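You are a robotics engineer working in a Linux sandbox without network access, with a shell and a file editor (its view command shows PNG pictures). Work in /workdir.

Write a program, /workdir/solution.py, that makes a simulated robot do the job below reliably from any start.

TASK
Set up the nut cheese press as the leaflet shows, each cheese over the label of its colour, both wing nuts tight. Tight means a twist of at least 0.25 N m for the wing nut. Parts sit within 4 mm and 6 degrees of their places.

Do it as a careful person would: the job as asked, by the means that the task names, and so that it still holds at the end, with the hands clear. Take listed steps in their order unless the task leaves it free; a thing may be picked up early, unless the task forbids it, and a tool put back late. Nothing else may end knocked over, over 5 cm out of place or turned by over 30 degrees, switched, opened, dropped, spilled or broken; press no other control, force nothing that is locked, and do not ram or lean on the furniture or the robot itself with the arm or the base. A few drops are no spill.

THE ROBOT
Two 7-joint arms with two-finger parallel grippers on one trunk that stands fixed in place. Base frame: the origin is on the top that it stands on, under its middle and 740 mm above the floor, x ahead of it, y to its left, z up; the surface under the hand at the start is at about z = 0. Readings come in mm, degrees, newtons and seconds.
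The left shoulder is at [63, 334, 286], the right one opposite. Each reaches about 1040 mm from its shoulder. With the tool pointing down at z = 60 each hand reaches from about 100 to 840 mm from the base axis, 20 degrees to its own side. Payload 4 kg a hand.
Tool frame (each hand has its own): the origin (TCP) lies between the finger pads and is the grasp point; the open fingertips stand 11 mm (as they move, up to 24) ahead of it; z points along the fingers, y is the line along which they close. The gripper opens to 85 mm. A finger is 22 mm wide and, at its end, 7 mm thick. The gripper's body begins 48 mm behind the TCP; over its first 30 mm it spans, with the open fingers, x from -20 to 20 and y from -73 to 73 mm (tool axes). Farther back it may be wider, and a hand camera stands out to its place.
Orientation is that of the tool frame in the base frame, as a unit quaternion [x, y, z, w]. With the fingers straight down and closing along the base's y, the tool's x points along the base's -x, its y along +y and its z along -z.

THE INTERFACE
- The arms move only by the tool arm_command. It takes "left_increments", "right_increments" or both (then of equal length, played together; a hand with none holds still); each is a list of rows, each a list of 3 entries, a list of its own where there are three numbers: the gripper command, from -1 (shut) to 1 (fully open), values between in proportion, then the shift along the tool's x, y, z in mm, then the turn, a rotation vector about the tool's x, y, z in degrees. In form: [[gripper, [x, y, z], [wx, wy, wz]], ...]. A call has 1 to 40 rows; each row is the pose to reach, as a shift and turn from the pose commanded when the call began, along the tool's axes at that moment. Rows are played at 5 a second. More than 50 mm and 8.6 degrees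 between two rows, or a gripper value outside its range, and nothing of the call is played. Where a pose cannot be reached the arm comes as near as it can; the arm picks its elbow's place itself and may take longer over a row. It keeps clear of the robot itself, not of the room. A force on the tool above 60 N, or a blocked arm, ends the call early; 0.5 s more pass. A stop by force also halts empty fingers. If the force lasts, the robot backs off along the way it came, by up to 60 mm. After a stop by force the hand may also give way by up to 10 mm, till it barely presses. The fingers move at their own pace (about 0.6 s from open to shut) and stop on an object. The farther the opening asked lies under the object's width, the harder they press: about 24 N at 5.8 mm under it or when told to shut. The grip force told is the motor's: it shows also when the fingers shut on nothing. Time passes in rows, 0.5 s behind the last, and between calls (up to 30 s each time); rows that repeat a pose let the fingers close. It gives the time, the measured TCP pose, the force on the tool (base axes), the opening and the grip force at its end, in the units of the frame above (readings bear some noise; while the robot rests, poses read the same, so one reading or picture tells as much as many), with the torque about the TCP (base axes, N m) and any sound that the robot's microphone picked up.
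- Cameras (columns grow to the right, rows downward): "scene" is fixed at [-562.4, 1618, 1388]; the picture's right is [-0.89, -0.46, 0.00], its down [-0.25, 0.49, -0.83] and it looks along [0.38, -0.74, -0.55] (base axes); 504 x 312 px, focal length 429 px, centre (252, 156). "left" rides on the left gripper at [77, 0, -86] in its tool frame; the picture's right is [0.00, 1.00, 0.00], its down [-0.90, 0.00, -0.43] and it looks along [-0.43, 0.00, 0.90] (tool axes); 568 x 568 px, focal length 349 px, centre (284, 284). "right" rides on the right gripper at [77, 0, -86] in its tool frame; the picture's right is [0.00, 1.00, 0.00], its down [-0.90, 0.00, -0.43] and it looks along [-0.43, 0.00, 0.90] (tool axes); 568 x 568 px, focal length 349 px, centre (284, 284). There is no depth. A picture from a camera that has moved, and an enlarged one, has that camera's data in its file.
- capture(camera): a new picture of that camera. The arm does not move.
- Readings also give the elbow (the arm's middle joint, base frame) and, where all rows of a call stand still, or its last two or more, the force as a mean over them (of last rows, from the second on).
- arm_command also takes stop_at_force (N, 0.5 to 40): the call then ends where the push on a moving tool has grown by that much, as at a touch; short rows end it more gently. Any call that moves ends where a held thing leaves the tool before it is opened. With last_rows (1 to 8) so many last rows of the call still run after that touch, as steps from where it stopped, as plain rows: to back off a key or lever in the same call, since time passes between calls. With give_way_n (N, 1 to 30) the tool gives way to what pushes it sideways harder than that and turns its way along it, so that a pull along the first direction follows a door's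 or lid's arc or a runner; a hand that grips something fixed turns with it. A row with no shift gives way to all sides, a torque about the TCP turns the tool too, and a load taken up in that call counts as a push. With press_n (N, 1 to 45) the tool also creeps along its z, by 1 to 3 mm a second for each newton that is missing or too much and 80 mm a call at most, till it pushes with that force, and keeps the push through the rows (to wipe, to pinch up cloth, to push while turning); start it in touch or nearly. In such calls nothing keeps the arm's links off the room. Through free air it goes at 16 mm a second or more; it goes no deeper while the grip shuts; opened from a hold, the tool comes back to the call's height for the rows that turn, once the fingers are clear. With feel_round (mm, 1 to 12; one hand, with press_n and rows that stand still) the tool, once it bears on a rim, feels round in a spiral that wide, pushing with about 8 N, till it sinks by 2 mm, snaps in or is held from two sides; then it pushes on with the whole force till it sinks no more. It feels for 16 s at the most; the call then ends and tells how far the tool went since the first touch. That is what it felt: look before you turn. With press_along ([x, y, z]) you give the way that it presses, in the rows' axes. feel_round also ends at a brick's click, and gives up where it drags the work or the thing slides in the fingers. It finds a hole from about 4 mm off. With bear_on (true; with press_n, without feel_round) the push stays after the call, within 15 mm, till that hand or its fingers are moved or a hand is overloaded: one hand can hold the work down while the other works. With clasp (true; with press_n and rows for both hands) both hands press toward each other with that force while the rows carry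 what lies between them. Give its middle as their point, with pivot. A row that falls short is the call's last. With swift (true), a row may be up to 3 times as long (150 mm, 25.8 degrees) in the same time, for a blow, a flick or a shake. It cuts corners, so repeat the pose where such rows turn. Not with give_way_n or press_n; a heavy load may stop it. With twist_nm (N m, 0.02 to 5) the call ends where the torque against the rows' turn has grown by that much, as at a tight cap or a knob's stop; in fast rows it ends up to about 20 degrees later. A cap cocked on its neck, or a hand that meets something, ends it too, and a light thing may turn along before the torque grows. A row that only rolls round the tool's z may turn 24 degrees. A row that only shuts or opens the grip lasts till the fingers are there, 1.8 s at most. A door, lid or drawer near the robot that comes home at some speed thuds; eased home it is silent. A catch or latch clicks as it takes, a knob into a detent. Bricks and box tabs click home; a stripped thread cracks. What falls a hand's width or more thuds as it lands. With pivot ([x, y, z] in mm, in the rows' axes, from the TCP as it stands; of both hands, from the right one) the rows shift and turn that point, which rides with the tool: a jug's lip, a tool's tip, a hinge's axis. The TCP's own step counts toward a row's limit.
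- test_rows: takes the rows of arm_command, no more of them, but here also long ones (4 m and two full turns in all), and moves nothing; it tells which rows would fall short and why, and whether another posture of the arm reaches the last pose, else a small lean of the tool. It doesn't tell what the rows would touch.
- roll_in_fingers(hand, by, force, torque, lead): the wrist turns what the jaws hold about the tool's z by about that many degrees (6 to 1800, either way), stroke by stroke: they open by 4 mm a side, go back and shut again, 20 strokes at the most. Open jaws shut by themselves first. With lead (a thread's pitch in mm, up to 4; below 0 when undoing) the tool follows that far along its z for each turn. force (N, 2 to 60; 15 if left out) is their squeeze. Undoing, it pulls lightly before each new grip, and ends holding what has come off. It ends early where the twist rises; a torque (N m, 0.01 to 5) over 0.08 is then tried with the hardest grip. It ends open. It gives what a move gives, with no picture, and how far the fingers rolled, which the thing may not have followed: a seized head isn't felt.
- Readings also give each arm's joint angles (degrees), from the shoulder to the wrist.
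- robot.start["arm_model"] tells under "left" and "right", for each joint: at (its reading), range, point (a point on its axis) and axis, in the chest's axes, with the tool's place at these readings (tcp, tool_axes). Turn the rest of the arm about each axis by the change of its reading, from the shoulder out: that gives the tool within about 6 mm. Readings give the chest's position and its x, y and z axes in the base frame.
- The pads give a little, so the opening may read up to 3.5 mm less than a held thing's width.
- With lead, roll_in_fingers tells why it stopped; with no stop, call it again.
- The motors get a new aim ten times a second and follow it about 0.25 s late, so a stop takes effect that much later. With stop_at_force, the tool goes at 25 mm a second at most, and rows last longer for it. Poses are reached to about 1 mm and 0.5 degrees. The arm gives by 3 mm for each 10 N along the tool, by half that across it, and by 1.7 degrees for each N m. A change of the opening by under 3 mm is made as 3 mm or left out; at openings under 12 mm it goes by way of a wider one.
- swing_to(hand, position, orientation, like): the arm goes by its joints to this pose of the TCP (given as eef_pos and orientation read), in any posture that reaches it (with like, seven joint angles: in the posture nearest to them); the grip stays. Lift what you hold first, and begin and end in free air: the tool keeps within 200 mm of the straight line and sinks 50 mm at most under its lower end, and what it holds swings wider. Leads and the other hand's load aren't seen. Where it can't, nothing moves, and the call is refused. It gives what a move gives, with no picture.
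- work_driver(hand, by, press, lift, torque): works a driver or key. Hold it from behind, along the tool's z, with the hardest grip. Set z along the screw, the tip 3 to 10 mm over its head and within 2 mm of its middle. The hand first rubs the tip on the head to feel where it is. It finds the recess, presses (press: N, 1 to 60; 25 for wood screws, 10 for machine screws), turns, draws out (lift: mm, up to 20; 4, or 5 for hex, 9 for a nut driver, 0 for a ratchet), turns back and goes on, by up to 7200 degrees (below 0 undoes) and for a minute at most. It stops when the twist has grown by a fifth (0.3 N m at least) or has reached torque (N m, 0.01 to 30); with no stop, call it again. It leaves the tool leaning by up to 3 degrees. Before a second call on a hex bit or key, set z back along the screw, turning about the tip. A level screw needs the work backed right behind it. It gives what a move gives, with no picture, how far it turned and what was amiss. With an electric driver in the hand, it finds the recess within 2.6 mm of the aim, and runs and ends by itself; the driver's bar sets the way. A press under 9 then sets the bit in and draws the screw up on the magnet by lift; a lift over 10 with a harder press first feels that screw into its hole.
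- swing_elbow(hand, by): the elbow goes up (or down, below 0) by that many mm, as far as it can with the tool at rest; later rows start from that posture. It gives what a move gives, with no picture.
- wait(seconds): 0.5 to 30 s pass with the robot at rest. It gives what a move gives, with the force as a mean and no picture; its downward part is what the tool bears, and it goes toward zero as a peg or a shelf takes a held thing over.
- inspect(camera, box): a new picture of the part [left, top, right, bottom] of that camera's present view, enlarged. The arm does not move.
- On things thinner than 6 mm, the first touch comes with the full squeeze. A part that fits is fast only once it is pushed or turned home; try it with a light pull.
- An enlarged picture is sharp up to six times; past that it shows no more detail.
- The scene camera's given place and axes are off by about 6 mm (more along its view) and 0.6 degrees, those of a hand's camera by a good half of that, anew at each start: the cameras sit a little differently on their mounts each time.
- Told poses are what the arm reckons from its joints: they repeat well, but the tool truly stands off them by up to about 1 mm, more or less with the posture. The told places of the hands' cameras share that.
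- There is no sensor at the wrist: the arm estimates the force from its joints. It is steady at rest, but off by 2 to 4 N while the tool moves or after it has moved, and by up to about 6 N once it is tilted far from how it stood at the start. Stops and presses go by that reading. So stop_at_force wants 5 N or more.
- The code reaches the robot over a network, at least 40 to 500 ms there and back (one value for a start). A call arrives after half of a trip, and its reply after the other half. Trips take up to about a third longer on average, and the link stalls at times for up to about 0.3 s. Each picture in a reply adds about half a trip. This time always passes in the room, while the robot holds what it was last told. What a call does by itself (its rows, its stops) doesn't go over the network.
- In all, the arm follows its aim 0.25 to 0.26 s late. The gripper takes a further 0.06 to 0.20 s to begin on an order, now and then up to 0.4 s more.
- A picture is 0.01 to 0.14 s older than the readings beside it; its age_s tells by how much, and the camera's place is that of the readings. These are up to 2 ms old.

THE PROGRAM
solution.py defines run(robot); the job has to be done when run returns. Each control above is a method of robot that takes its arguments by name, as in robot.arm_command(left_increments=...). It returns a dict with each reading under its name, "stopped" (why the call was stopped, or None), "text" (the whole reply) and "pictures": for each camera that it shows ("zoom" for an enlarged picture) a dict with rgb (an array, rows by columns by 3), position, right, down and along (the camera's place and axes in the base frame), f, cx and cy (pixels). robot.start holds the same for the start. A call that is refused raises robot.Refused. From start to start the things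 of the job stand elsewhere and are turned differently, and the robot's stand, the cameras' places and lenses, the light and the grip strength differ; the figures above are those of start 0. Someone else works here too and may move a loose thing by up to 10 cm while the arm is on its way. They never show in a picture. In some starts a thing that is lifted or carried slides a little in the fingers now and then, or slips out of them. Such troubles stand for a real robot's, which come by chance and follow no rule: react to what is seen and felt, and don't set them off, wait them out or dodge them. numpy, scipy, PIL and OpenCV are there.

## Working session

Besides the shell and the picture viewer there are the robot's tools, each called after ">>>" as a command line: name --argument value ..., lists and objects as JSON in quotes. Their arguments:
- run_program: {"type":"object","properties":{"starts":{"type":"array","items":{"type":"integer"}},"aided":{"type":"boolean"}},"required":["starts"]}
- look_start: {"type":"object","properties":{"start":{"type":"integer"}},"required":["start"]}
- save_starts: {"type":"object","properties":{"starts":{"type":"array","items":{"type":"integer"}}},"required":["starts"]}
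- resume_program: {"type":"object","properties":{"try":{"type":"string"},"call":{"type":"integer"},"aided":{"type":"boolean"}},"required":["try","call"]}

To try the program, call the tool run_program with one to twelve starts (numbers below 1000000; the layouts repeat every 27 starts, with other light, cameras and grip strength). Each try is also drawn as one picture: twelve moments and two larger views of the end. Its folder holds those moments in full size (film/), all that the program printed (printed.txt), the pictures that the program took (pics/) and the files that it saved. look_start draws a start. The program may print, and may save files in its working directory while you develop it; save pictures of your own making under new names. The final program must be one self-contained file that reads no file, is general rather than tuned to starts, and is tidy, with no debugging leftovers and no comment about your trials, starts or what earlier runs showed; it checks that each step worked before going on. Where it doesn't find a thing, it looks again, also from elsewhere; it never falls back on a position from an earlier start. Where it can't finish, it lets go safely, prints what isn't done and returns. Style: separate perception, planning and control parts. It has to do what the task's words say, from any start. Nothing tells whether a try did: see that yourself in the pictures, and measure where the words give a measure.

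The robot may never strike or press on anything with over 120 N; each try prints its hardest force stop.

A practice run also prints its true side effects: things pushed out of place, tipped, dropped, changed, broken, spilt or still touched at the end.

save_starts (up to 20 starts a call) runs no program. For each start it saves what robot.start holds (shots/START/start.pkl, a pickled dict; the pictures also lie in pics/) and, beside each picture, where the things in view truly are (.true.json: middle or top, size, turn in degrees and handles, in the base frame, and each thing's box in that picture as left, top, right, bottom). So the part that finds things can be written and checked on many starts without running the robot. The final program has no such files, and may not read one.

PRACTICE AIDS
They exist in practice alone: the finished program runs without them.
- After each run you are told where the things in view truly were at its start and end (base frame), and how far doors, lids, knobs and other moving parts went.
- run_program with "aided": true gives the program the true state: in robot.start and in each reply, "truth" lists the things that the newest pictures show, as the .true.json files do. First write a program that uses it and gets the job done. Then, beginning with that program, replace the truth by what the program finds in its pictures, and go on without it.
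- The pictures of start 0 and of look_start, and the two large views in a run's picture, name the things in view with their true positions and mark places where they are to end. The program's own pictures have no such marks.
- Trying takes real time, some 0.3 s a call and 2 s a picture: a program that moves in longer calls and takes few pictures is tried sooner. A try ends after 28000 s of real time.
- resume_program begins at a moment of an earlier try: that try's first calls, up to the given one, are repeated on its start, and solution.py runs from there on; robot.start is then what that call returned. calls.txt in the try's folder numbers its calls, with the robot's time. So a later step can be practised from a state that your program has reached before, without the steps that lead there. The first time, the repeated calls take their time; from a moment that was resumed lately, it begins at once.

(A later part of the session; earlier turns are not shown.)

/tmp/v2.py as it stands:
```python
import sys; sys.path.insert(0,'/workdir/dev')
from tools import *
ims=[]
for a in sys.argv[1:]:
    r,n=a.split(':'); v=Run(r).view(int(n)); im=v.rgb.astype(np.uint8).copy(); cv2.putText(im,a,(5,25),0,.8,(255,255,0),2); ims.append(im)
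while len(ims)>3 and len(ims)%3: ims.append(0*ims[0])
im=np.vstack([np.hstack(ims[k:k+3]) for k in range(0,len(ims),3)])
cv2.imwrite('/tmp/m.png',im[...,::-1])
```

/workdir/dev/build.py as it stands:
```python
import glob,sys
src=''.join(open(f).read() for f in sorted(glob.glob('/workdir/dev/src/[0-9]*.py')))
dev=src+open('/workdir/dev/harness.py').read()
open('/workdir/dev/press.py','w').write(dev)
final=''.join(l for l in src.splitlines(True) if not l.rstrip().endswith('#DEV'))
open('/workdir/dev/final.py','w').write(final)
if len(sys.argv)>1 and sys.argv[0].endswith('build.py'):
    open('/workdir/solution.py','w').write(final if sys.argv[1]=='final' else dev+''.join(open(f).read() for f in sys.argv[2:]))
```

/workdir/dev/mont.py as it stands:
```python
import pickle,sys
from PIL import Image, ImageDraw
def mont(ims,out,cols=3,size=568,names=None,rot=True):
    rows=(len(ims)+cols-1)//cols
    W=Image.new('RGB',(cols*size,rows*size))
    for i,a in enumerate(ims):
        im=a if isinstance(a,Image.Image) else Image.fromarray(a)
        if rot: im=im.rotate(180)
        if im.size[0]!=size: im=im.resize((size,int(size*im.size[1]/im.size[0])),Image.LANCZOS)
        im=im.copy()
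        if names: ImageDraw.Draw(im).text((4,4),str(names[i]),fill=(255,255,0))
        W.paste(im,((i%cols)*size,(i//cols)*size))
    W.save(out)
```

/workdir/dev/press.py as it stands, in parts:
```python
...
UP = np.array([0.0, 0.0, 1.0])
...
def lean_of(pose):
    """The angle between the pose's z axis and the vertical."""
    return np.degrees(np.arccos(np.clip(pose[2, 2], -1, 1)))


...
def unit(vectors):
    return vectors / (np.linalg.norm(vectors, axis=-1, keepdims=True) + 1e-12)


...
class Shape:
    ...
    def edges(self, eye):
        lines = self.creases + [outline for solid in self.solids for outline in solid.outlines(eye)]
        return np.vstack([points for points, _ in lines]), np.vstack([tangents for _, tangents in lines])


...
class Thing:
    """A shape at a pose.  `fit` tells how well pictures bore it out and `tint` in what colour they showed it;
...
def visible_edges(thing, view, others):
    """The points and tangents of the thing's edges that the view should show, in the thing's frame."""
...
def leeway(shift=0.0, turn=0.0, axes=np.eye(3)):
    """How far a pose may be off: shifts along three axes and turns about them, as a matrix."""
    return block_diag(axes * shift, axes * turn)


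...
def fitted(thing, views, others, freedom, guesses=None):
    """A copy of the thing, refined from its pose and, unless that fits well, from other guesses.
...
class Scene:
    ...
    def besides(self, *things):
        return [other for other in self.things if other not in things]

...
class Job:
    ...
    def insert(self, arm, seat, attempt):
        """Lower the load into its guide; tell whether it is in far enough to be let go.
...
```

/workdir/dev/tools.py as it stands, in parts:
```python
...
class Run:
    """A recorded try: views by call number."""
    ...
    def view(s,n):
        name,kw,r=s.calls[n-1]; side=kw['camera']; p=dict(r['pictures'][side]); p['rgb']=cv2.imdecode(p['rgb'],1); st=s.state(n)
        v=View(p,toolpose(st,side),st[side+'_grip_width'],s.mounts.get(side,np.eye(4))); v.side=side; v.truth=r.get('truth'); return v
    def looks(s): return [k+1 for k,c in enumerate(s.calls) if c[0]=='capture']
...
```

```bash
cd /workdir; cat dev/src/3_perception.py
```

```text
# ==================================================================================== perception

class Thing:
    """A shape at a pose.  `fit` tells how well pictures bore it out and `tint` in what colour they showed it;
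    `credit` is the fit, counted the less the less there was to see."""

    def __init__(self, name, shape, pose):
        self.name, self.shape, self.pose = name, shape, pose
        self.fit, self.credit, self.tint = 0.0, 0.0, np.zeros(2)

    @property
    def middle(self):
        return apply(self.pose, self.shape.middle)

    def contains(self, points):
        return self.shape.contains(apply(inverse(self.pose), points))


def sample(image, pixels, interpolation=cv2.INTER_LINEAR):
    """The image's values at a two-dimensional array of pixel places; zero outside."""
    return cv2.remap(image, (pixels - 0.5).astype(np.float32), None, interpolation)


class View:
    """A picture from a hand camera.  `mount` is the camera's true pose in the frame of its told pose."""

    def __init__(self, picture, tool, opening, mount):
        self.rgb = picture['rgb'].astype(np.float32)
        self.focal, self.centre = picture['f'], np.array([picture['cx'], picture['cy']])
        self.told = np.eye(4)
        axes = np.column_stack([picture['right'], picture['down'], picture['along']])
        self.told[:3, :3], self.told[:3, 3] = Rotation.from_matrix(axes).as_matrix(), picture['position']
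        self.hand = Thing('hand', hand_shape(round(opening)), tool)
        self.set_mount(mount)
        smooth = cv2.GaussianBlur(self.rgb, (0, 0), 0.7)
        self.slopes = [cv2.Sobel(smooth, -1, dx, 1 - dx, scale=1 / 8) for dx in (1, 0)]
        self.grain = (1.2 + 0.012 * cv2.GaussianBlur(self.rgb.mean(2), (0, 0), 3)) ** 2

    def set_mount(self, mount):
        self.mount, self.camera = mount, self.told @ mount
        self.to_camera, self.eye = inverse(self.camera), self.camera[:3, 3]

    def to_pixels(self, local):
        return self.centre + self.focal * local[..., :2] / np.maximum(local[..., 2:], 1)

    def project(self, points):
        return self.to_pixels(apply(self.to_camera, points))

    def normals(self, points, tangents):
        along = unit(self.project(points + 0.1 * tangents) - self.project(points))
        return np.column_stack([-along[:, 1], along[:, 0]])

    def in_frame(self, points, border=4):
        pixels = self.project(points)
        return np.all((pixels > border) & (pixels < np.array(self.rgb.shape[1::-1]) - border), axis=-1)

    def pixel_size(self, point):
        return np.linalg.norm(point - self.eye) / self.focal

    def clear(self):
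        """A mask of the pixels that the hand does not cover."""
        mask = np.ones(self.rgb.shape[:2], np.float32)
        for solid in self.hand.shape.solids:
            local = apply(self.to_camera @ self.hand.pose, solid.skin(6.0))
            local = local[local[:, 2] > 20]
            if len(local) > 2:
                cv2.fillConvexPoly(mask, cv2.convexHull(self.to_pixels(local).astype(np.int32)), 0)
        return cv2.erode(mask, np.ones((9, 9), np.uint8))

    def tints(self):
        """For each pixel log(red / green) and log(green / blue), with the picture's colour cast taken out."""
        smooth = cv2.GaussianBlur(self.rgb, (0, 0), 1.0)
        tints = -np.diff(np.log(smooth + 6), axis=2)
        plain = (self.clear > 0) & (smooth.min(2) > 30) & (smooth.max(2) < 245) & (np.abs(tints).max(2) < 0.3)
        cast = np.median(tints[plain], axis=0) if plain.any() else 0
        return (tints - cast) * (smooth.min(2, keepdims=True) < 225)

    def nearest_edges(self, pixels, normals, window):
        """Along each normal: the distance to the likeliest edge, and how clear that edge is (0 to 1)."""
        steps = spread(np.ceil(2 * window + 1), 0.5)
        places = pixels[:, None] + steps[:, None] * normals[:, None]
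        gx, gy = (sample(slope, places, cv2.INTER_CUBIC) for slope in self.slopes)
        nx, ny = normals.T[..., None, None]
        across, along = ((gx * nx + gy * ny) ** 2).mean(2), ((gx * ny - gy * nx) ** 2).mean(2)
        clarity = np.maximum(across - 2 * along, 0) / (across + along + sample(self.grain, places) + 1e-3)
        strength = np.sqrt(across)
        peak = (strength >= np.roll(strength, 1, 1)) & (strength > np.roll(strength, -1, 1))
        peak[:, [0, -1]] = False
        best = np.argmax(peak * clarity * np.sqrt(strength) * np.exp(-0.5 * (steps / window) ** 2), axis=1)
        rows, best = np.arange(len(pixels)), np.clip(best, 1, len(steps) - 2)
        before, top, after = (strength[rows, best + k] for k in (-1, 0, 1))
        fraction = np.clip(0.5 * (after - before) / np.maximum(2 * top - before - after, 1e-6), -0.5, 0.5)
        return steps[best] + 0.5 * fraction, (peak * clarity)[rows, best]


RAY_STEPS = np.concatenate([[0.9, 1.6, 2.5, 3.6], np.arange(5, 60, 2.0), np.arange(60, 260, 3.5)])


def unhidden(points, eye, things):
    """Which of the points none of the things hides from the eye."""
    free = np.ones(len(points), bool)
    distance = np.linalg.norm(eye - points, axis=1)
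    steps = np.minimum(RAY_STEPS, distance[:, None] - 45)
    rays = points[:, None] + steps[..., None] * unit(eye - points)[:, None]
    low, high = rays.min((0, 1), initial=np.inf), rays.max((0, 1), initial=-np.inf)
    for thing in things:
        corners = apply(thing.pose, grid(*zip(thing.shape.low, thing.shape.high)))
        if np.all(corners.max(0) > low) and np.all(corners.min(0) < high):
            free[free] = ~thing.contains(rays[free].reshape(-1, 3)).reshape(-1, len(RAY_STEPS)).any(1)
    return free


def visible_edges(thing, view, others):
    """The points and tangents of the thing's edges that the view should show, in the thing's frame."""
    points, tangents = thing.shape.edges(apply(inverse(thing.pose), view.eye))
    world = apply(thing.pose, points)
    seen = view.in_frame(world)
    seen[seen] = unhidden(world[seen], view.eye, [thing, view.hand, *others])
    return points[seen], tangents[seen]


def edge_gaps(thing, view, points, tangents, window):
    """For each edge point: its gap to the picture's edge, that edge's clarity, and how the gap answers
    to a shift and turn of the thing and to a shift and turn of the camera."""
    world = apply(thing.pose, points)
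    pixels, normals = view.project(world), view.normals(world, tangents @ thing.pose[:3, :3].T)
    gap, clarity = view.nearest_edges(pixels, normals, window)
    shift = np.column_stack([((view.project(world + 0.1 * axis) - pixels) * normals).sum(1) / 0.1
                             for axis in np.eye(3)])
    axes = view.camera[:3, :3]
    of_thing = np.hstack([shift, np.radians(np.cross(world - thing.middle, shift))])
    of_camera = -np.hstack([shift @ axes, np.radians(np.cross(world - view.eye, shift)) @ axes])
    return gap, clarity, of_thing, of_camera


TINTS = {'grey': [(0, 0)], 'blue': [(-0.36, -0.35)], 'wood': [(0.24, 0.35)], 'red': [(0.8, 0.05)],
         'cheese': [(-0.13, 0.47), (0.01, 0.13), (0.45, 0.6)]}


def likeness(tints, colour):
    """How near the tints lie to the named colour, from 0 to 1."""
    return np.max([np.exp(-0.5 * ((tints - tint) ** 2).sum(-1) / (0.13 + 0.15 * np.hypot(*tint)) ** 2)
                   for tint in TINTS[colour]], axis=0)


def tints_at(points, views, things):
    """The tints that the views show at those of the points that the things leave in sight."""
    tints = [np.zeros((0, 2))]
    for view in views:
        seen = points[view.in_frame(points) & unhidden(points, view.eye, [view.hand, *things])]
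        if len(seen):
            tints.append(sample(view.tints, view.project(seen)[None])[0])
    return np.vstack(tints)


def evenly(directions, sharpness=2):
    """Weights with which each direction counts the same, however many edge points share it."""
    return 1 / ((directions @ directions.T) ** sharpness).sum(1)


def leeway(shift=0.0, turn=0.0, axes=np.eye(3)):
    """How far a pose may be off: shifts along three axes and turns about them, as a matrix."""
    return block_diag(axes * shift, axes * turn)


def refine(things, views, others, freedom, windows, mount_freedom=leeway()):
    """Move the things, within their freedom, till their edges lie on those in the pictures; set their fits.

    Edges are sought within each of the `windows` (pixels) in turn.  With `mount_freedom` the camera's
    seat on the hand is corrected too.
    """
    scale = block_diag(*[freedom] * len(things), mount_freedom)
    poses, mounts = [thing.pose for thing in things], [view.mount for view in views]
    sights = [(k, view, *visible_edges(thing, view, [other for other in (*things, *others) if other is not thing]))
              for k, thing in enumerate(things) for view in views]
    sights = [sight for sight in sights if len(sight[2]) > 8]
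    for thing in things:
        thing.fit = thing.credit = 0.0
    if not sights:
        return
    owner = np.concatenate([np.full(len(points), k) for k, _, points, _ in sights])
    share = np.concatenate([np.full(len(points), min(1, 60 / len(points))) for _, _, points, _ in sights])
    state = np.zeros(len(scale))
    for window in windows:
        found = [edge_gaps(things[k], view, points, tangents, window) for k, view, points, tangents in sights]
        gap, clarity, of_thing, of_camera = map(np.concatenate, zip(*found))
        slope = np.hstack([of_thing * (owner == k)[:, None] for k in range(len(things))] + [of_camera]) @ scale
        step = np.zeros(len(scale))
        for _ in range(4):
            weight = share * clarity / (1 + ((gap - slope @ step) / (0.6 * window)) ** 2)
            normal = slope.T @ (slope * weight[:, None]) + np.eye(len(scale))
            step = np.linalg.solve(normal, slope.T @ (weight * gap) - state)
        state += step
        *moves, seat = (scale @ state).reshape(-1, 2, 3)
        for thing, pose, move in zip(things, poses, moves):
            thing.pose = nudged(pose, *move, thing.shape.middle)
        for view, mount in zip(views, mounts):
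            view.set_mount(mount @ rigid(*seat))
    agreement = clarity * np.exp(-0.5 * ((gap - slope @ step) / 1.2) ** 2)
    for k in np.unique(owner):
        thing, own = things[k], owner == k
        tints = tints_at(apply(thing.pose, thing.shape.paint), views, [*things, *others])
        colour = min(1, 0.3 + 1.4 * likeness(tints, thing.shape.colour).mean()) if len(tints) else 1
        thing.tint = np.median(tints, axis=0) if len(tints) else thing.tint
        thing.fit = colour * agreement[own].mean()
        thing.credit = thing.fit
        if thing.shape is NUT:      # seen from above its wings match any straight rim
            thing.credit = colour * np.average(agreement[own], weights=evenly(unit(of_thing[own, :3]), 8))
        thing.credit *= min(1, 0.4 + 0.6 * own.sum() / len(thing.shape.edges(1000 * UP)[0]))


GOOD_FIT = 0.42


def fitted(thing, views, others, freedom, guesses=None):
    """A copy of the thing, refined from its pose and, unless that fits well, from other guesses.

    A guess is a shift and a turn; left out, they are the steps to the bounds of the freedom.
    """
    if guesses is None:
        guesses = [sign * step for step in freedom.T if step.any() for sign in (1, -1)]
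    window = max(3, 2 / min(view.pixel_size(thing.middle) for view in views))
    best = None
    for step in [np.zeros(6), *guesses]:
        trial = Thing(thing.name, thing.shape, nudged(thing.pose, *np.reshape(step, (2, 3)), thing.shape.middle))
        refine([trial], views, others, freedom, np.geomspace(window, 1.5, 4))
        refine([trial], views, others, freedom / 3, (1.2, 1))
        if best is None or trial.fit > best.fit + 0.02:
            best = trial
        if best.fit > 0.7 and thing.shape is not BAR:
            break
    return best


def as_held(part, view, others):
    """The part as the picture shows it between the fingers, where it may have slid down, swung or rolled."""
    axes, pad = view.hand.pose[:3, :3], apply(view.hand.pose, 19 * UP)
    sideways, twist = {BAR: (0.5, 0.5), NUT: (0.15, 3)}.get(part.shape, (0.15, 0))
    for rolls, loose in (([0], 0), ([7, -7, 14, -14], 1)):
        guesses = [(*apply(rigid(pad, turn), part.middle - pad - slide * UP) - part.middle, *turn)
                   for turn in grid(rolls, (0, 7, -7, 14, -14), [0]) @ axes.T for slide in (0, 3.5, 7, 10.5, 14)]
        freedom = leeway((0.8, sideways + loose, 1.5), (2 * loose, 1, twist), axes)
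        seen = fitted(part, [view], others, freedom, guesses)
        if seen.fit > GOOD_FIT:
            break
    if part.shape is BAR:       # the pads keep it square, whatever slight twist the picture shows
        twist = wrapped(bearing(seen.pose[:3, 0] @ axes), 180)
        seen.pose = nudged(seen.pose, 0, -twist * axes[:, 2], apply(inverse(seen.pose), view.eye))
    return seen
```

```bash
cd /workdir; grep -v "peak\| find " runs/024_start60/log.txt | awk '/===== mould/{c++} c>=1' | sed -n '1,42p' | cut -c1-260; grep -n "follow mould\|check cheese\|check plunger" runs/024_start60/log.txt | cut -c1-200
```

```text
#64 ===== mould
#64 grasp mould 4.34 [270.81 226.69  46.68 225.    -8.49   8.49]
#65    l t=142.0 n=9 [270.3 226.6 106.6 224.8  -8.6   8.5] e [-0.51 -0.09 -0.08] [-0.1 -0.  -0.2] w 66.40 0.00 F [-1.2 -1.4 -0.1] Tz -0.04 sw -5 q7 -32 
#66 follow mould 0.87 [267.56 224.01   4.  ] [-0.19  0.39  0.  ] | err [-0.4  0.  -0.2] tilt 0 0.00
#67    l t=143.3 n=1 [270.5 226.9  72.5 225.2  -8.6   8.5] e [-0.64 -0.27 -0.27] [-0.1  0.   0. ] w 66.40 0.00 F [-1.3  0.2  0.4] Tz 0.12 sw -5 q7 -24 
#68    l t=145.1 n=6 [271.  226.6  46.7 225.2  -8.6   8.4] e [-0.26 -0.75 -0.25] [-0.1 -0.1  0. ] w 66.40 0.00 F [-1.8  0.8 -0.2] Tz 0.24 sw -4 q7 -18 stop_at_force
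#69    l t=146.3 n=1 [270.9 226.6  46.6 225.2  -8.7   8.3] e [-0.36 -0.75 -0.35] [-0.2 -0.1  0. ] w 52.80 14.20 F [-2.   1.1  0.1] Tz 0.27 sw -4 q7 -18 
#70    l t=151.5 n=14 [359.9 -80.   96.6 221.3  -8.    8.8] e [ 0.47 -0.06 -0.3 ] [ 0.1 -0.1  0.1] w 52.80 13.80 F [-1.1 -0.1 -1.1] Tz 0.29 sw -10 q7 -66 
#71 held mould 0.67 [ 0.17 -0.1   0.  ] [-0.11  0.11 -0.  ] | err [ 0.9  0.4 -0.3] tilt 0
#71 follow slab 0.79 [360.98 -17.69   0.  ] [ 0.16 -0.27  0.  ] | err [-0.   0.3 -0.2] tilt 0 86.38
#71 follow drain plate 0.69 [357.57 -83.66  23.3 ] [ 0.73 -0.6   0.  ] | err [0.6 0.3 0.3] tilt 0 86.38
#72    l t=154.4 n=1 [358.9 -80.9  84.5 221.3  -8.    8.8] e [-0.69 -0.3  -0.75] [ 0.1 -0.1  0.1] w 52.80 13.60 F [0.  1.6 1.4] Tz 0.20 sw -10 q7 -66 
#72 entry [  1.16   0.24 -10.55] -89.75
#73    l t=156.0 n=5 [360.6 -80.9  74.  221.3  -8.    8.8] e [-0.15 -0.54  1.3 ] [ 0.1 -0.1  0.1] w 52.80 14.10 F [-0.7 -0.5  2.2] Tz 0.21 sw -10 q7 -65 stop_at_force
#73 seat mould [-0.54  0.24 -2.05] [-0.7 -0.5  2.2]
#74    l t=157.8 n=4 [360.1 -80.6 127.6 221.2  -8.1   8.7] e [-0.65 -0.24 -0.1 ] [ 0.  -0.2 -0. ] w 60.00 0.00 F [ 0.7 -0.8 -0.6] Tz 0.04 sw -10 q7 -68 
#75 check mould 0.73 [ 0.36 -0.46 -0.06] 0.25 | err [ 0.4  0.4 -0. ] tilt 0
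#75 ===== mould
#75 grasp mould 4.50 [274.97 311.56  46.68 225.    -8.49   8.49]
#76    l t=161.6 n=12 [274.5 311.3 106.1 224.9  -8.6   8.7] e [-0.47 -0.26 -0.58] [-0.1  0.3 -0.1] w 66.00 0.00 F [-0.5 -0.7 -1.1] Tz 0.16 sw -9 q7 -12 
#77 follow mould 0.87 [271.93 308.77   4.  ] [0.03 0.28 0.  ] | err [-0.1  0.8 -0.2] tilt 0 0.00
#78    l t=162.9 n=1 [275.3 311.8  73.1 224.8  -8.5   8.9] e [-0.16 -0.3  -0.17] [-0.1  0.4 -0.3] w 66.00 0.00 F [1.5 0.5 0.8] Tz 0.17 sw -10 q7 -4 
#79    l t=164.7 n=6 [274.9 311.5  46.5 224.9  -8.6   8.7] e [-0.26 -0.64 -0.35] [-0.1  0.3 -0.2] w 66.00 0.10 F [-0.6 -0.4  0.3] Tz 0.31 sw -10 q7 2 stop_at_force
#80    l t=165.9 n=1 [274.9 311.5  46.6 224.9  -8.5   8.6] e [-0.26 -0.64 -0.25] [-0.1  0.1 -0.2] w 52.80 14.50 F [-0.8 -0.5  0.5] Tz 0.30 sw -10 q7 2 
#81    l t=171.7 n=17 [362.9 -14.7  96.2 236.   -9.9   6.9] e [-0.54 -0.17 -0.7 ] [ 0.1  0.1 -0.3] w 52.80 14.00 F [-1.   0.4 -0.9] Tz 0.22 sw -14 q7 -66 
#82 held mould 0.68 [-0.24  0.12 -0.55] [ 0.08 -0.08 -0.  ] | err [ 0.6 -0.2 -0.1] tilt 0
#82 follow slab 0.74 [360.82 -17.54   0.  ] [-0.38  0.33  0.  ] | err [-0.2  0.5 -0.2] tilt 0 86.45
#82 follow drain plate 0.68 [360.6 -17.4  23.3] [-0.22  0.14  0.  ] | err [0.6 0.6 0.3] tilt 0 86.45
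#83    l t=174.5 n=1 [363.2 -14.   84.6 236.5 -10.    6.7] e [-0.38 -0.04 -0.41] [ 0.1 -0.   0.2] w 52.80 14.00 F [ 0.3  0.  -0.6] Tz 0.20 sw -14 q7 -66 
#83 entry [ -0.27  -0.1  -11.28] 74.86
#84    l t=176.1 n=5 [362.9 -14.6  73.6 236.5 -10.    6.7] e [-0.41 -0.54  1.87] [ 0.1 -0.   0.2] w 52.80 14.30 F [-0.5 -0.1  4.8] Tz 0.30 sw -13 q7 -64 stop_at_force
#84 seat mould [ 0.03  0.5  -2.28] [-0.5 -0.1  4.8]
#85    l t=178.1 n=4 [363.  -14.5 126.5 236.5 -10.1   6.7] e [-0.31 -0.44 -0.23] [-0.  -0.1  0.2] w 60.00 0.10 F [ 0.4 -0.1 -0.2] Tz 0.03 sw -14 q7 -70 
#86 check mould 0.78 [-0.28 -0.06 -0.23] 0.15 | err [ 0.4  0.5 -0.2] tilt 0
#86 ===== mould
#86 grasp mould 4.50 [278.41 393.27  45.89 180.     0.     6.  ]
#87    l t=182.3 n=14 [277.9 393.2 106.1 180.1   0.1   6.2] e [-0.51 -0.07  0.21] [0.1 0.2 0.1] w 66.00 0.00 F [-0.5 -0.7 -0.3] Tz 0.16 sw -9 q7 28 
#88 follow mould 0.88 [276.19 393.9    4.  ] [-0.04  0.62  0.  ] | err [ 0.2  0.9 -0.2] tilt 0 0.00
#89    l t=183.5 n=1 [278.6 393.2  70.7 180.   -0.1   6.2] e [-0.29 -0.77 -0.97] [-0.1  0.2  0.1] w 66.00 0.10 F [-1.7 -1.7 -0.5] Tz 0.18 sw -9 q7 35 
#90    l t=184.7 n=5 [278.8 394.2  68.8 180.1  -0.2   5.8] e [ 0.14 -0.47 21.94] [-0.2 -0.2  0.2] w 66.40 0.10 F [1.4 1.2 0.9] Tz 0.22 sw -9 q7 36 stop_at_force stopped in row 3 (left hand): the force on the tool changed by as much as was asked; the commanded 
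#90 MISHAP the fingers met something at the mould
#91    l t=185.7 n=2 [278.2 393.9  98.4 180.   -0.2   5.8] e [-0.46 -0.77 -0.4 ] [-0.2 -0.2  0.1] w 66.00 0.00 F [-0.7 -1.1 -0.2] Tz 0.16 sw -9 q7 31 
160:#66 follow mould 0.87 [267.56 224.01   4.  ] [-0.19  0.39  0.  ] | err [-0.4  0.  -0.2] tilt 0 0.00
177:#77 follow mould 0.87 [271.93 308.77   4.  ] [0.03 0.28 0.  ] | err [-0.1  0.8 -0.2] tilt 0 0.00
194:#88 follow mould 0.88 [276.19 393.9    4.  ] [-0.04  0.62  0.  ] | err [ 0.2  0.9 -0.2] tilt 0 0.00
213:#103 follow mould 0.71 [357.37 -84.29  31.3 ] [ 0.84 -0.71  0.  ] | err [ 0.4 -0.3  0. ] tilt 0 86.07
219:#107 check cheese 0.69 [ 1.81  0.64 -1.47] 1.19 | err [-0.6 -1.3 -1.2] tilt 0
230:#114 follow mould 0.76 [360.43 -18.52  31.3 ] [ 0.24 -0.02  0.  ] | err [ 0.4 -0.5  0. ] tilt 0 86.00
236:#118 check cheese 0.77 [ 0.36 -1.29 -0.57] 1.05 | err [ 0.4 -0.9 -0.3] tilt 0
248:#126 follow mould 0.41 [364.3   48.98  31.3 ] [-0.52  2.1   0.  ] | err [ 4.3 67.   0. ] tilt 0 86.03
254:#130 check cheese 0.71 [ 2.02 -0.98 -0.23] 1.32 | err [-0.  -0.4  0.1] tilt 0
265:#137 follow mould 0.72 [357.71 -83.99  31.3 ] [ 1.41 -0.15  0.  ] | err [-0.3 -1.   0. ] tilt 0 86.08
271:#141 check plunger 0.72 [ 0.81  0.33 -0.6 ] 0.60 | err [-0.4 -0.7 -0.5] tilt 0
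282:#148 follow mould 0.66 [360.24 -18.39  31.3 ] [-0.53  0.35  0.  ] | err [ 0.2 -0.4  0. ] tilt 0 86.16
288:#152 check plunger 0.72 [ 0.77  0.7  -0.03] 0.54 | err [ 0.3 -1.1  0.1] tilt 0
299:#159 follow mould 0.42 [365.89  48.87  31.3 ] [0.64 1.81 0.  ] | err [ 4.9 65.9  0. ] tilt 0 86.18
305:#163 check plunger 0.62 [ 0.43  0.25 -0.41] 0.87 | err [ 0.  -1.3 -0.3] tilt 0
```

```bash
cd /workdir; grep -v "peak\| find " runs/024_start60/log.txt | awk '/#91 /{c++} c>=1' | sed -n '1,12p' | cut -c1-260; python - <<'E'
import sys; sys.path.insert(0,'/workdir/dev')
from tools import *
r=Run('024_start60')
for n in r.looks():
  if 70<n<105:
    v=r.view(n)
    print(n,[(t['centre'],t['tilt']) for t in v.truth if 'mould' in t['name']])
print(r.calls[89][2]['text'][-700:])
E
python /tmp/v2.py 024_start60:88 024_start60:93 024_start60:95
```

```text
#91    l t=185.7 n=2 [278.2 393.9  98.4 180.   -0.2   5.8] e [-0.46 -0.77 -0.4 ] [-0.2 -0.2  0.1] w 66.00 0.00 F [-0.7 -1.1 -0.2] Tz 0.16 sw -9 q7 31 
#92    l t=187.2 n=4 [301.5 393.7 159.  180.   -0.   -0. ] e [ 0.31 -0.2  -0.25] [-0. -0.  0.] w 85.20 0.10 F [1.  0.7 0.6] Tz 0.08 sw -3 q7 21 
#94    l t=191.3 n=16 [263.1 415.2 158.7 300.1   0.   -0.2] e [-0.59 -0.35 -0.55] [ 0.  -0.2  0.1] w 85.20 0.00 F [ 1.1 -0.9 -0.8] Tz 0.28 sw -1 q7 -94 
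#95 check mould 0.50 [-0.62 -0.33  0.86] 1.84 | err [ 5.  65.5  0.9] tilt 0
#95 ===== cheese
#95 grasp cheese 2.53 [ 272.62 -234.02   35.07  210.     -3.      5.2 ]
#96    r t=194.8 n=10 [ 270.8 -234.8   95.8  209.9   -3.1    5.3] e [-1.82 -0.78  0.73] [-0.1  0.1 -0.1] w 58.00 0.10 F [-1.2  1.  -0.1] Tz 0.28 sw -12 q7 -15 
#97 follow cheese 0.79 [ 269.92 -235.71    4.  ] [-0.66 -0.52  0.  ] | err [-0.1 -0.7  0. ] tilt 0 0.00
#98    r t=196.3 n=1 [ 272.4 -234.9   60.9  210.1   -3.1    5.3] e [-1.38 -1.14  0.57] [-0.1  0.2  0. ] w 58.00 0.10 F [-0.4  0.8  1.1] Tz 0.22 sw -12 q7 -21 
#99    r t=198.1 n=6 [ 272.4 -234.2   35.   210.    -3.2    5.2] e [-0.94 -0.81  0.5 ] [-0.2  0.  -0. ] w 58.00 0.10 F [-0.2  1.1  0.1] Tz 0.18 sw -10 q7 -25 stop_at_force
#100    r t=199.3 n=1 [ 272.  -234.2   35.4  210.1   -3.2    5.2] e [-1.34 -0.81  0.9 ] [-0.2  0.   0. ] w 42.00 4.00 F [-0.6  0.8  0.9] Tz 0.15 sw -10 q7 -25 
#101    r t=203.7 n=13 [357.5 -81.9 127.7 221.5  -4.    4.7] e [-1.09 -0.76 -0.  ] [ 0.1  0.3 -0. ] w 42.00 4.10 F [-2.2 -0.1 -0.8] Tz 0.22 sw -19 q7 -18 
71 [([276.0, 393.0, 28.0], 0), ([272.0, 308.0, 28.0], 0), ([356.0, -83.0, 78.0], 0)]
75 [([276.0, 393.0, 28.0], 0), ([272.0, 308.0, 28.0], 0), ([357.0, -84.0, 55.0], 0)]
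77 [([276.0, 393.0, 28.0], 0), ([272.0, 308.0, 28.0], 0)]
82 [([276.0, 393.0, 28.0], 0), ([360.0, -18.0, 78.0], 0), ([357.0, -84.0, 55.0], 0)]
86 [([276.0, 393.0, 28.0], 0), ([360.0, -18.0, 55.0], 0), ([357.0, -84.0, 55.0], 0)]
88 [([276.0, 393.0, 28.0], 0), ([360.0, -18.0, 55.0], 0)]
93 [([255.0, 341.0, 28.0], 0), ([360.0, -18.0, 55.0], 0)]
95 [([255.0, 341.0, 28.0], 0), ([360.0, -18.0, 55.0], 0)]
97 [([255.0, 341.0, 28.0], 0), ([360.0, -18.0, 55.0], 0)]
103 [([255.0, 341.0, 28.0], 0), ([360.0, -18.0, 55.0], 0), ([357.0, -84.0, 55.0], 0)]
, 23.3, 25.0, 139.9, -18.5, 25.7, 36.2]
left_elbow: [228.9, 322.0, 671.1]
right_eef_pos: [419.9, -380.4, 230.0]
right_orientation: [0.984, 0.175, 0.0, -0.001]
right_force: [-1.1, 2.9, -1.2]
right_ft_torque: [-0.61, -0.11, 0.27]
right_grip_width: 85.2
right_gripper_force: 0.1
right_joint angles: [-25.8, 14.0, -21.6, 106.8, 5.8, 60.4, 22.2]
right_elbow: [146.9, -378.1, 694.9]
left joints allow a turn about the tool's z of: [260.0, -290.0]
chest position: [0.1, -0.0, 285.8]
chest axes: [[1.0, 0.0, 0.0], [0.0, 1.0, 0.0], [0.0, 0.0, 1.0]]
stopped in row 3 (left hand): the force on the tool changed by as much as was asked; the commanded pose now lies on the row's line, as far along as the tool got
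```

View /tmp/m.png

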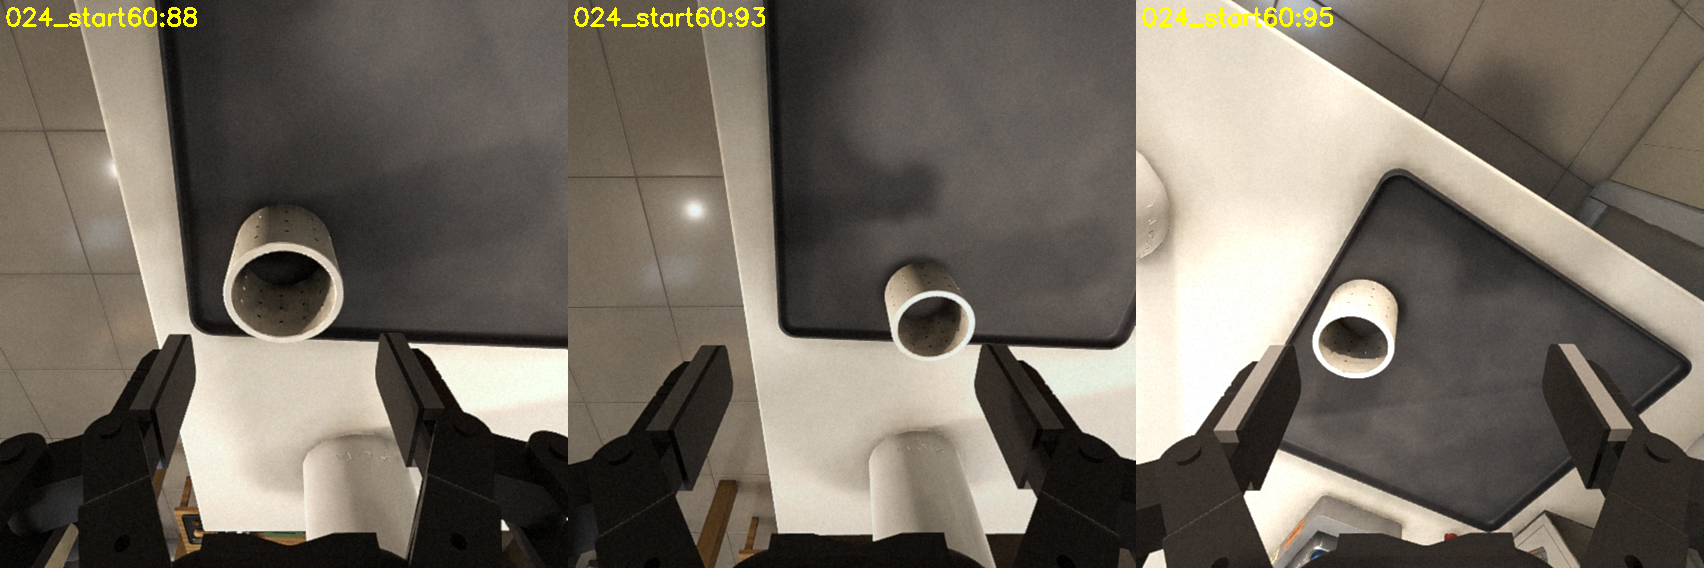

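```bash
cd /workdir; cat > /tmp/s1.py <<'E'
import sys; sys.path.insert(0,'/workdir/dev')
from tools import *
import collections
res=collections.defaultdict(list)
def test(sc,part,pose,v):
    t=Thing(part.name,part.shape,pose); others=sc.besides(part)
    seen=fitted(t,[v],others,leeway(1.5,(1.5,1.5,1)))
    share=len(visible_edges(t,v,others)[0])/len(t.shape.edges(1000*UP)[0])
    off=(seen.pose-pose)[:3,3]
    ok=np.hypot(*off[:2]) < 3.5 and abs(off[2]) < 2.8 and lean_of(seen.pose) < 5
    return seen.fit,seen.credit,share,unit(v.eye-t.middle)[2],np.linalg.norm(v.eye-t.middle),ok
for name in sys.argv[1:]:
    r=Run(name); checks=[(int(l.split()[0][1:]),re.match(r'#\d+ check (\D+) ',l)[1]) for l in r.log if ' check ' in l]
    looks=r.looks(); prev=None
    for n,nm in checks:
        if n not in looks: continue
        later=[k for k in looks if k>n]
        if not later: continue
        sc=r.scene(n); sc2=r.scene(later[0])
        if len(sc2.press)==len(sc.press): continue
        k=sc2.things.index(sc2.press[len(sc.press)]); part=sc.things[k]; pose=sc2.things[k].pose
        res[nm,'pos'].append(test(sc,part,pose,r.view(n)))
        if prev: res[nm,'neg'].append(test(sc,part,pose,r.view(prev)))
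        prev=n
for k in sorted(res):
    a=np.array(res[k],float); b=a[a[:,5]>0] if k[1]=='neg' else a
    print(k,len(a),len(b),'min',b.min(0) if len(b) else '','max',b.max(0) if len(b) else '')
E
(python /tmp/s1.py 024_start51 024_start52 024_start53 024_start54 024_start56 > /tmp/o1.txt 2>&1 &  python /tmp/s1.py 024_start58 024_start59 024_start61 024_start62 013_start27 > /tmp/o2.txt 2>&1; wait); cat /tmp/o1.txt /tmp/o2.txt; grep -c "seat drip pan" runs/013*/log.txt runs/024*/log.txt | cut -d: -f2 | tr '\n' ' '; grep -h "check" runs/01[23]*/log.txt runs/024*/log.txt | awk '{for(i=3;i<=NF;i++) if($i ~ /^0\.[0-9][0-9]$/){print $3,$i; break}}' | sort | awk '$2>0.35 && $2<0.6' | uniq -c | tr '\n' ';'
```

```text
('bar', 'neg') 5 4 min [  0.26   0.17   0.37   0.69 142.29   1.  ] max [  0.35   0.22   0.4    0.99 201.     1.  ]
('bar', 'pos') 5 5 min [  0.83   0.58   0.5    0.82 191.13   1.  ] max [  0.87   0.6    0.52   0.85 199.57   1.  ]
('cheese', 'neg') 15 8 min [  0.     0.     0.     0.89 157.68   1.  ] max [  0.15   0.07   0.46   0.96 205.15   1.  ]
('cheese', 'pos') 15 15 min [  0.64   0.4    0.38   0.87 202.13   1.  ] max [  0.78   0.48   0.41   0.91 213.1    1.  ]
('drain plate', 'neg') 15 11 min [  0.13   0.1    0.53   0.76 178.96   1.  ] max [  0.18   0.14   0.77   0.94 211.77   1.  ]
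('drain plate', 'pos') 15 15 min [  0.61   0.5    0.75   0.9  173.36   1.  ] max [  0.77   0.65   0.78   0.91 189.45   1.  ]
('drip pan', 'pos') 5 5 min [  0.75   0.75   1.     0.92 164.94   1.  ] max [  0.78   0.78   1.     0.93 180.32   1.  ]
('mould', 'neg') 15 15 min [  0.16   0.1    0.06   0.57 144.22   1.  ] max [  0.9    0.4    1.06   0.97 245.14   1.  ]
('mould', 'pos') 15 15 min [  0.72   0.72   1.01   0.8  164.58   1.  ] max [  0.82   0.82   1.08   0.9  181.93   1.  ]
('plunger', 'neg') 15 11 min [  0.2    0.14   0.23   0.54 168.4    1.  ] max [  0.43   0.29   0.76   0.99 278.99   1.  ]
('plunger', 'pos') 15 15 min [  0.58   0.46   0.61   0.87 179.82   1.  ] max [  0.79   0.62   0.7    0.93 215.73   1.  ]
('spring', 'neg') 10 8 min [  0.     0.     0.     0.49 139.92   1.  ] max [  0.09   0.07   0.88   1.   350.74   1.  ]
('spring', 'pos') 10 10 min [  0.63   0.6    0.88   0.86 172.49   1.  ] max [  0.74   0.68   0.92   0.93 190.88   1.  ]
('bar', 'neg') 5 5 min [  0.32   0.19   0.32   0.7  140.85   1.  ] max [  0.36   0.21   0.37   0.96 201.24   1.  ]
('bar', 'pos') 5 5 min [  0.81   0.58   0.48   0.81 184.25   1.  ] max [  0.89   0.61   0.52   0.9  196.56   1.  ]
('cheese', 'neg') 15 12 min [  0.     0.     0.06   0.89 156.7    1.  ] max [  0.17   0.12   0.51   0.94 205.31   1.  ]
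('cheese', 'pos') 15 15 min [  0.65   0.37   0.31   0.87 200.99   1.  ] max [  0.8    0.52   0.42   0.91 215.62   1.  ]
('drain plate', 'neg') 15 10 min [  0.12   0.09   0.54   0.76 168.16   1.  ] max [  0.19   0.15   0.78   0.94 207.12   1.  ]
('drain plate', 'pos') 15 15 min [  0.62   0.51   0.75   0.9  174.27   1.  ] max [  0.78   0.66   0.78   0.91 183.54   1.  ]
('drip pan', 'pos') 5 5 min [  0.74   0.74   1.     0.92 168.89   1.  ] max [  0.76   0.76   1.     0.93 176.2    1.  ]
('mould', 'neg') 15 14 min [  0.15   0.09   0.04   0.57 145.92   1.  ] max [  0.97   0.44   1.06   0.97 239.11   1.  ]
('mould', 'pos') 15 15 min [  0.7    0.7    1.03   0.81 164.55   1.  ] max [  0.83   0.83   1.08   0.96 175.14   1.  ]
('plunger', 'neg') 15 8 min [  0.24   0.2    0.26   0.53 171.5    1.  ] max [  0.5    0.3    0.8    0.97 279.75   1.  ]
('plunger', 'pos') 15 15 min [  0.61   0.48   0.64   0.87 179.41   1.  ] max [  0.79   0.62   0.68   0.92 215.21   1.  ]
('spring', 'neg') 10 10 min [  0.     0.     0.     0.5  134.58   1.  ] max [  0.25   0.15   0.92   1.   307.59   1.  ]
('spring', 'pos') 10 10 min [  0.57   0.52   0.88   0.89 168.1    1.  ] max [  0.71   0.66   0.93   0.96 195.58   1.  ]
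1 1 2 1 1 1 1 1 1 1 1 1 1 1 1 1 0 1 6 2 1 1 1 1       1 bar 0.39;      1 bar 0.40;      1 bar 0.44;      1 bar 0.55;      1 cheese 0.40;      1 mould 0.50;      1 plunger 0.51;      1 plunger 0.55;      1 plunger 0.57;      1 plunger 0.58;      1 plunger 0.59;      1 spring 0.57;      1 spring 0.58;      1 spring 0.59;
```

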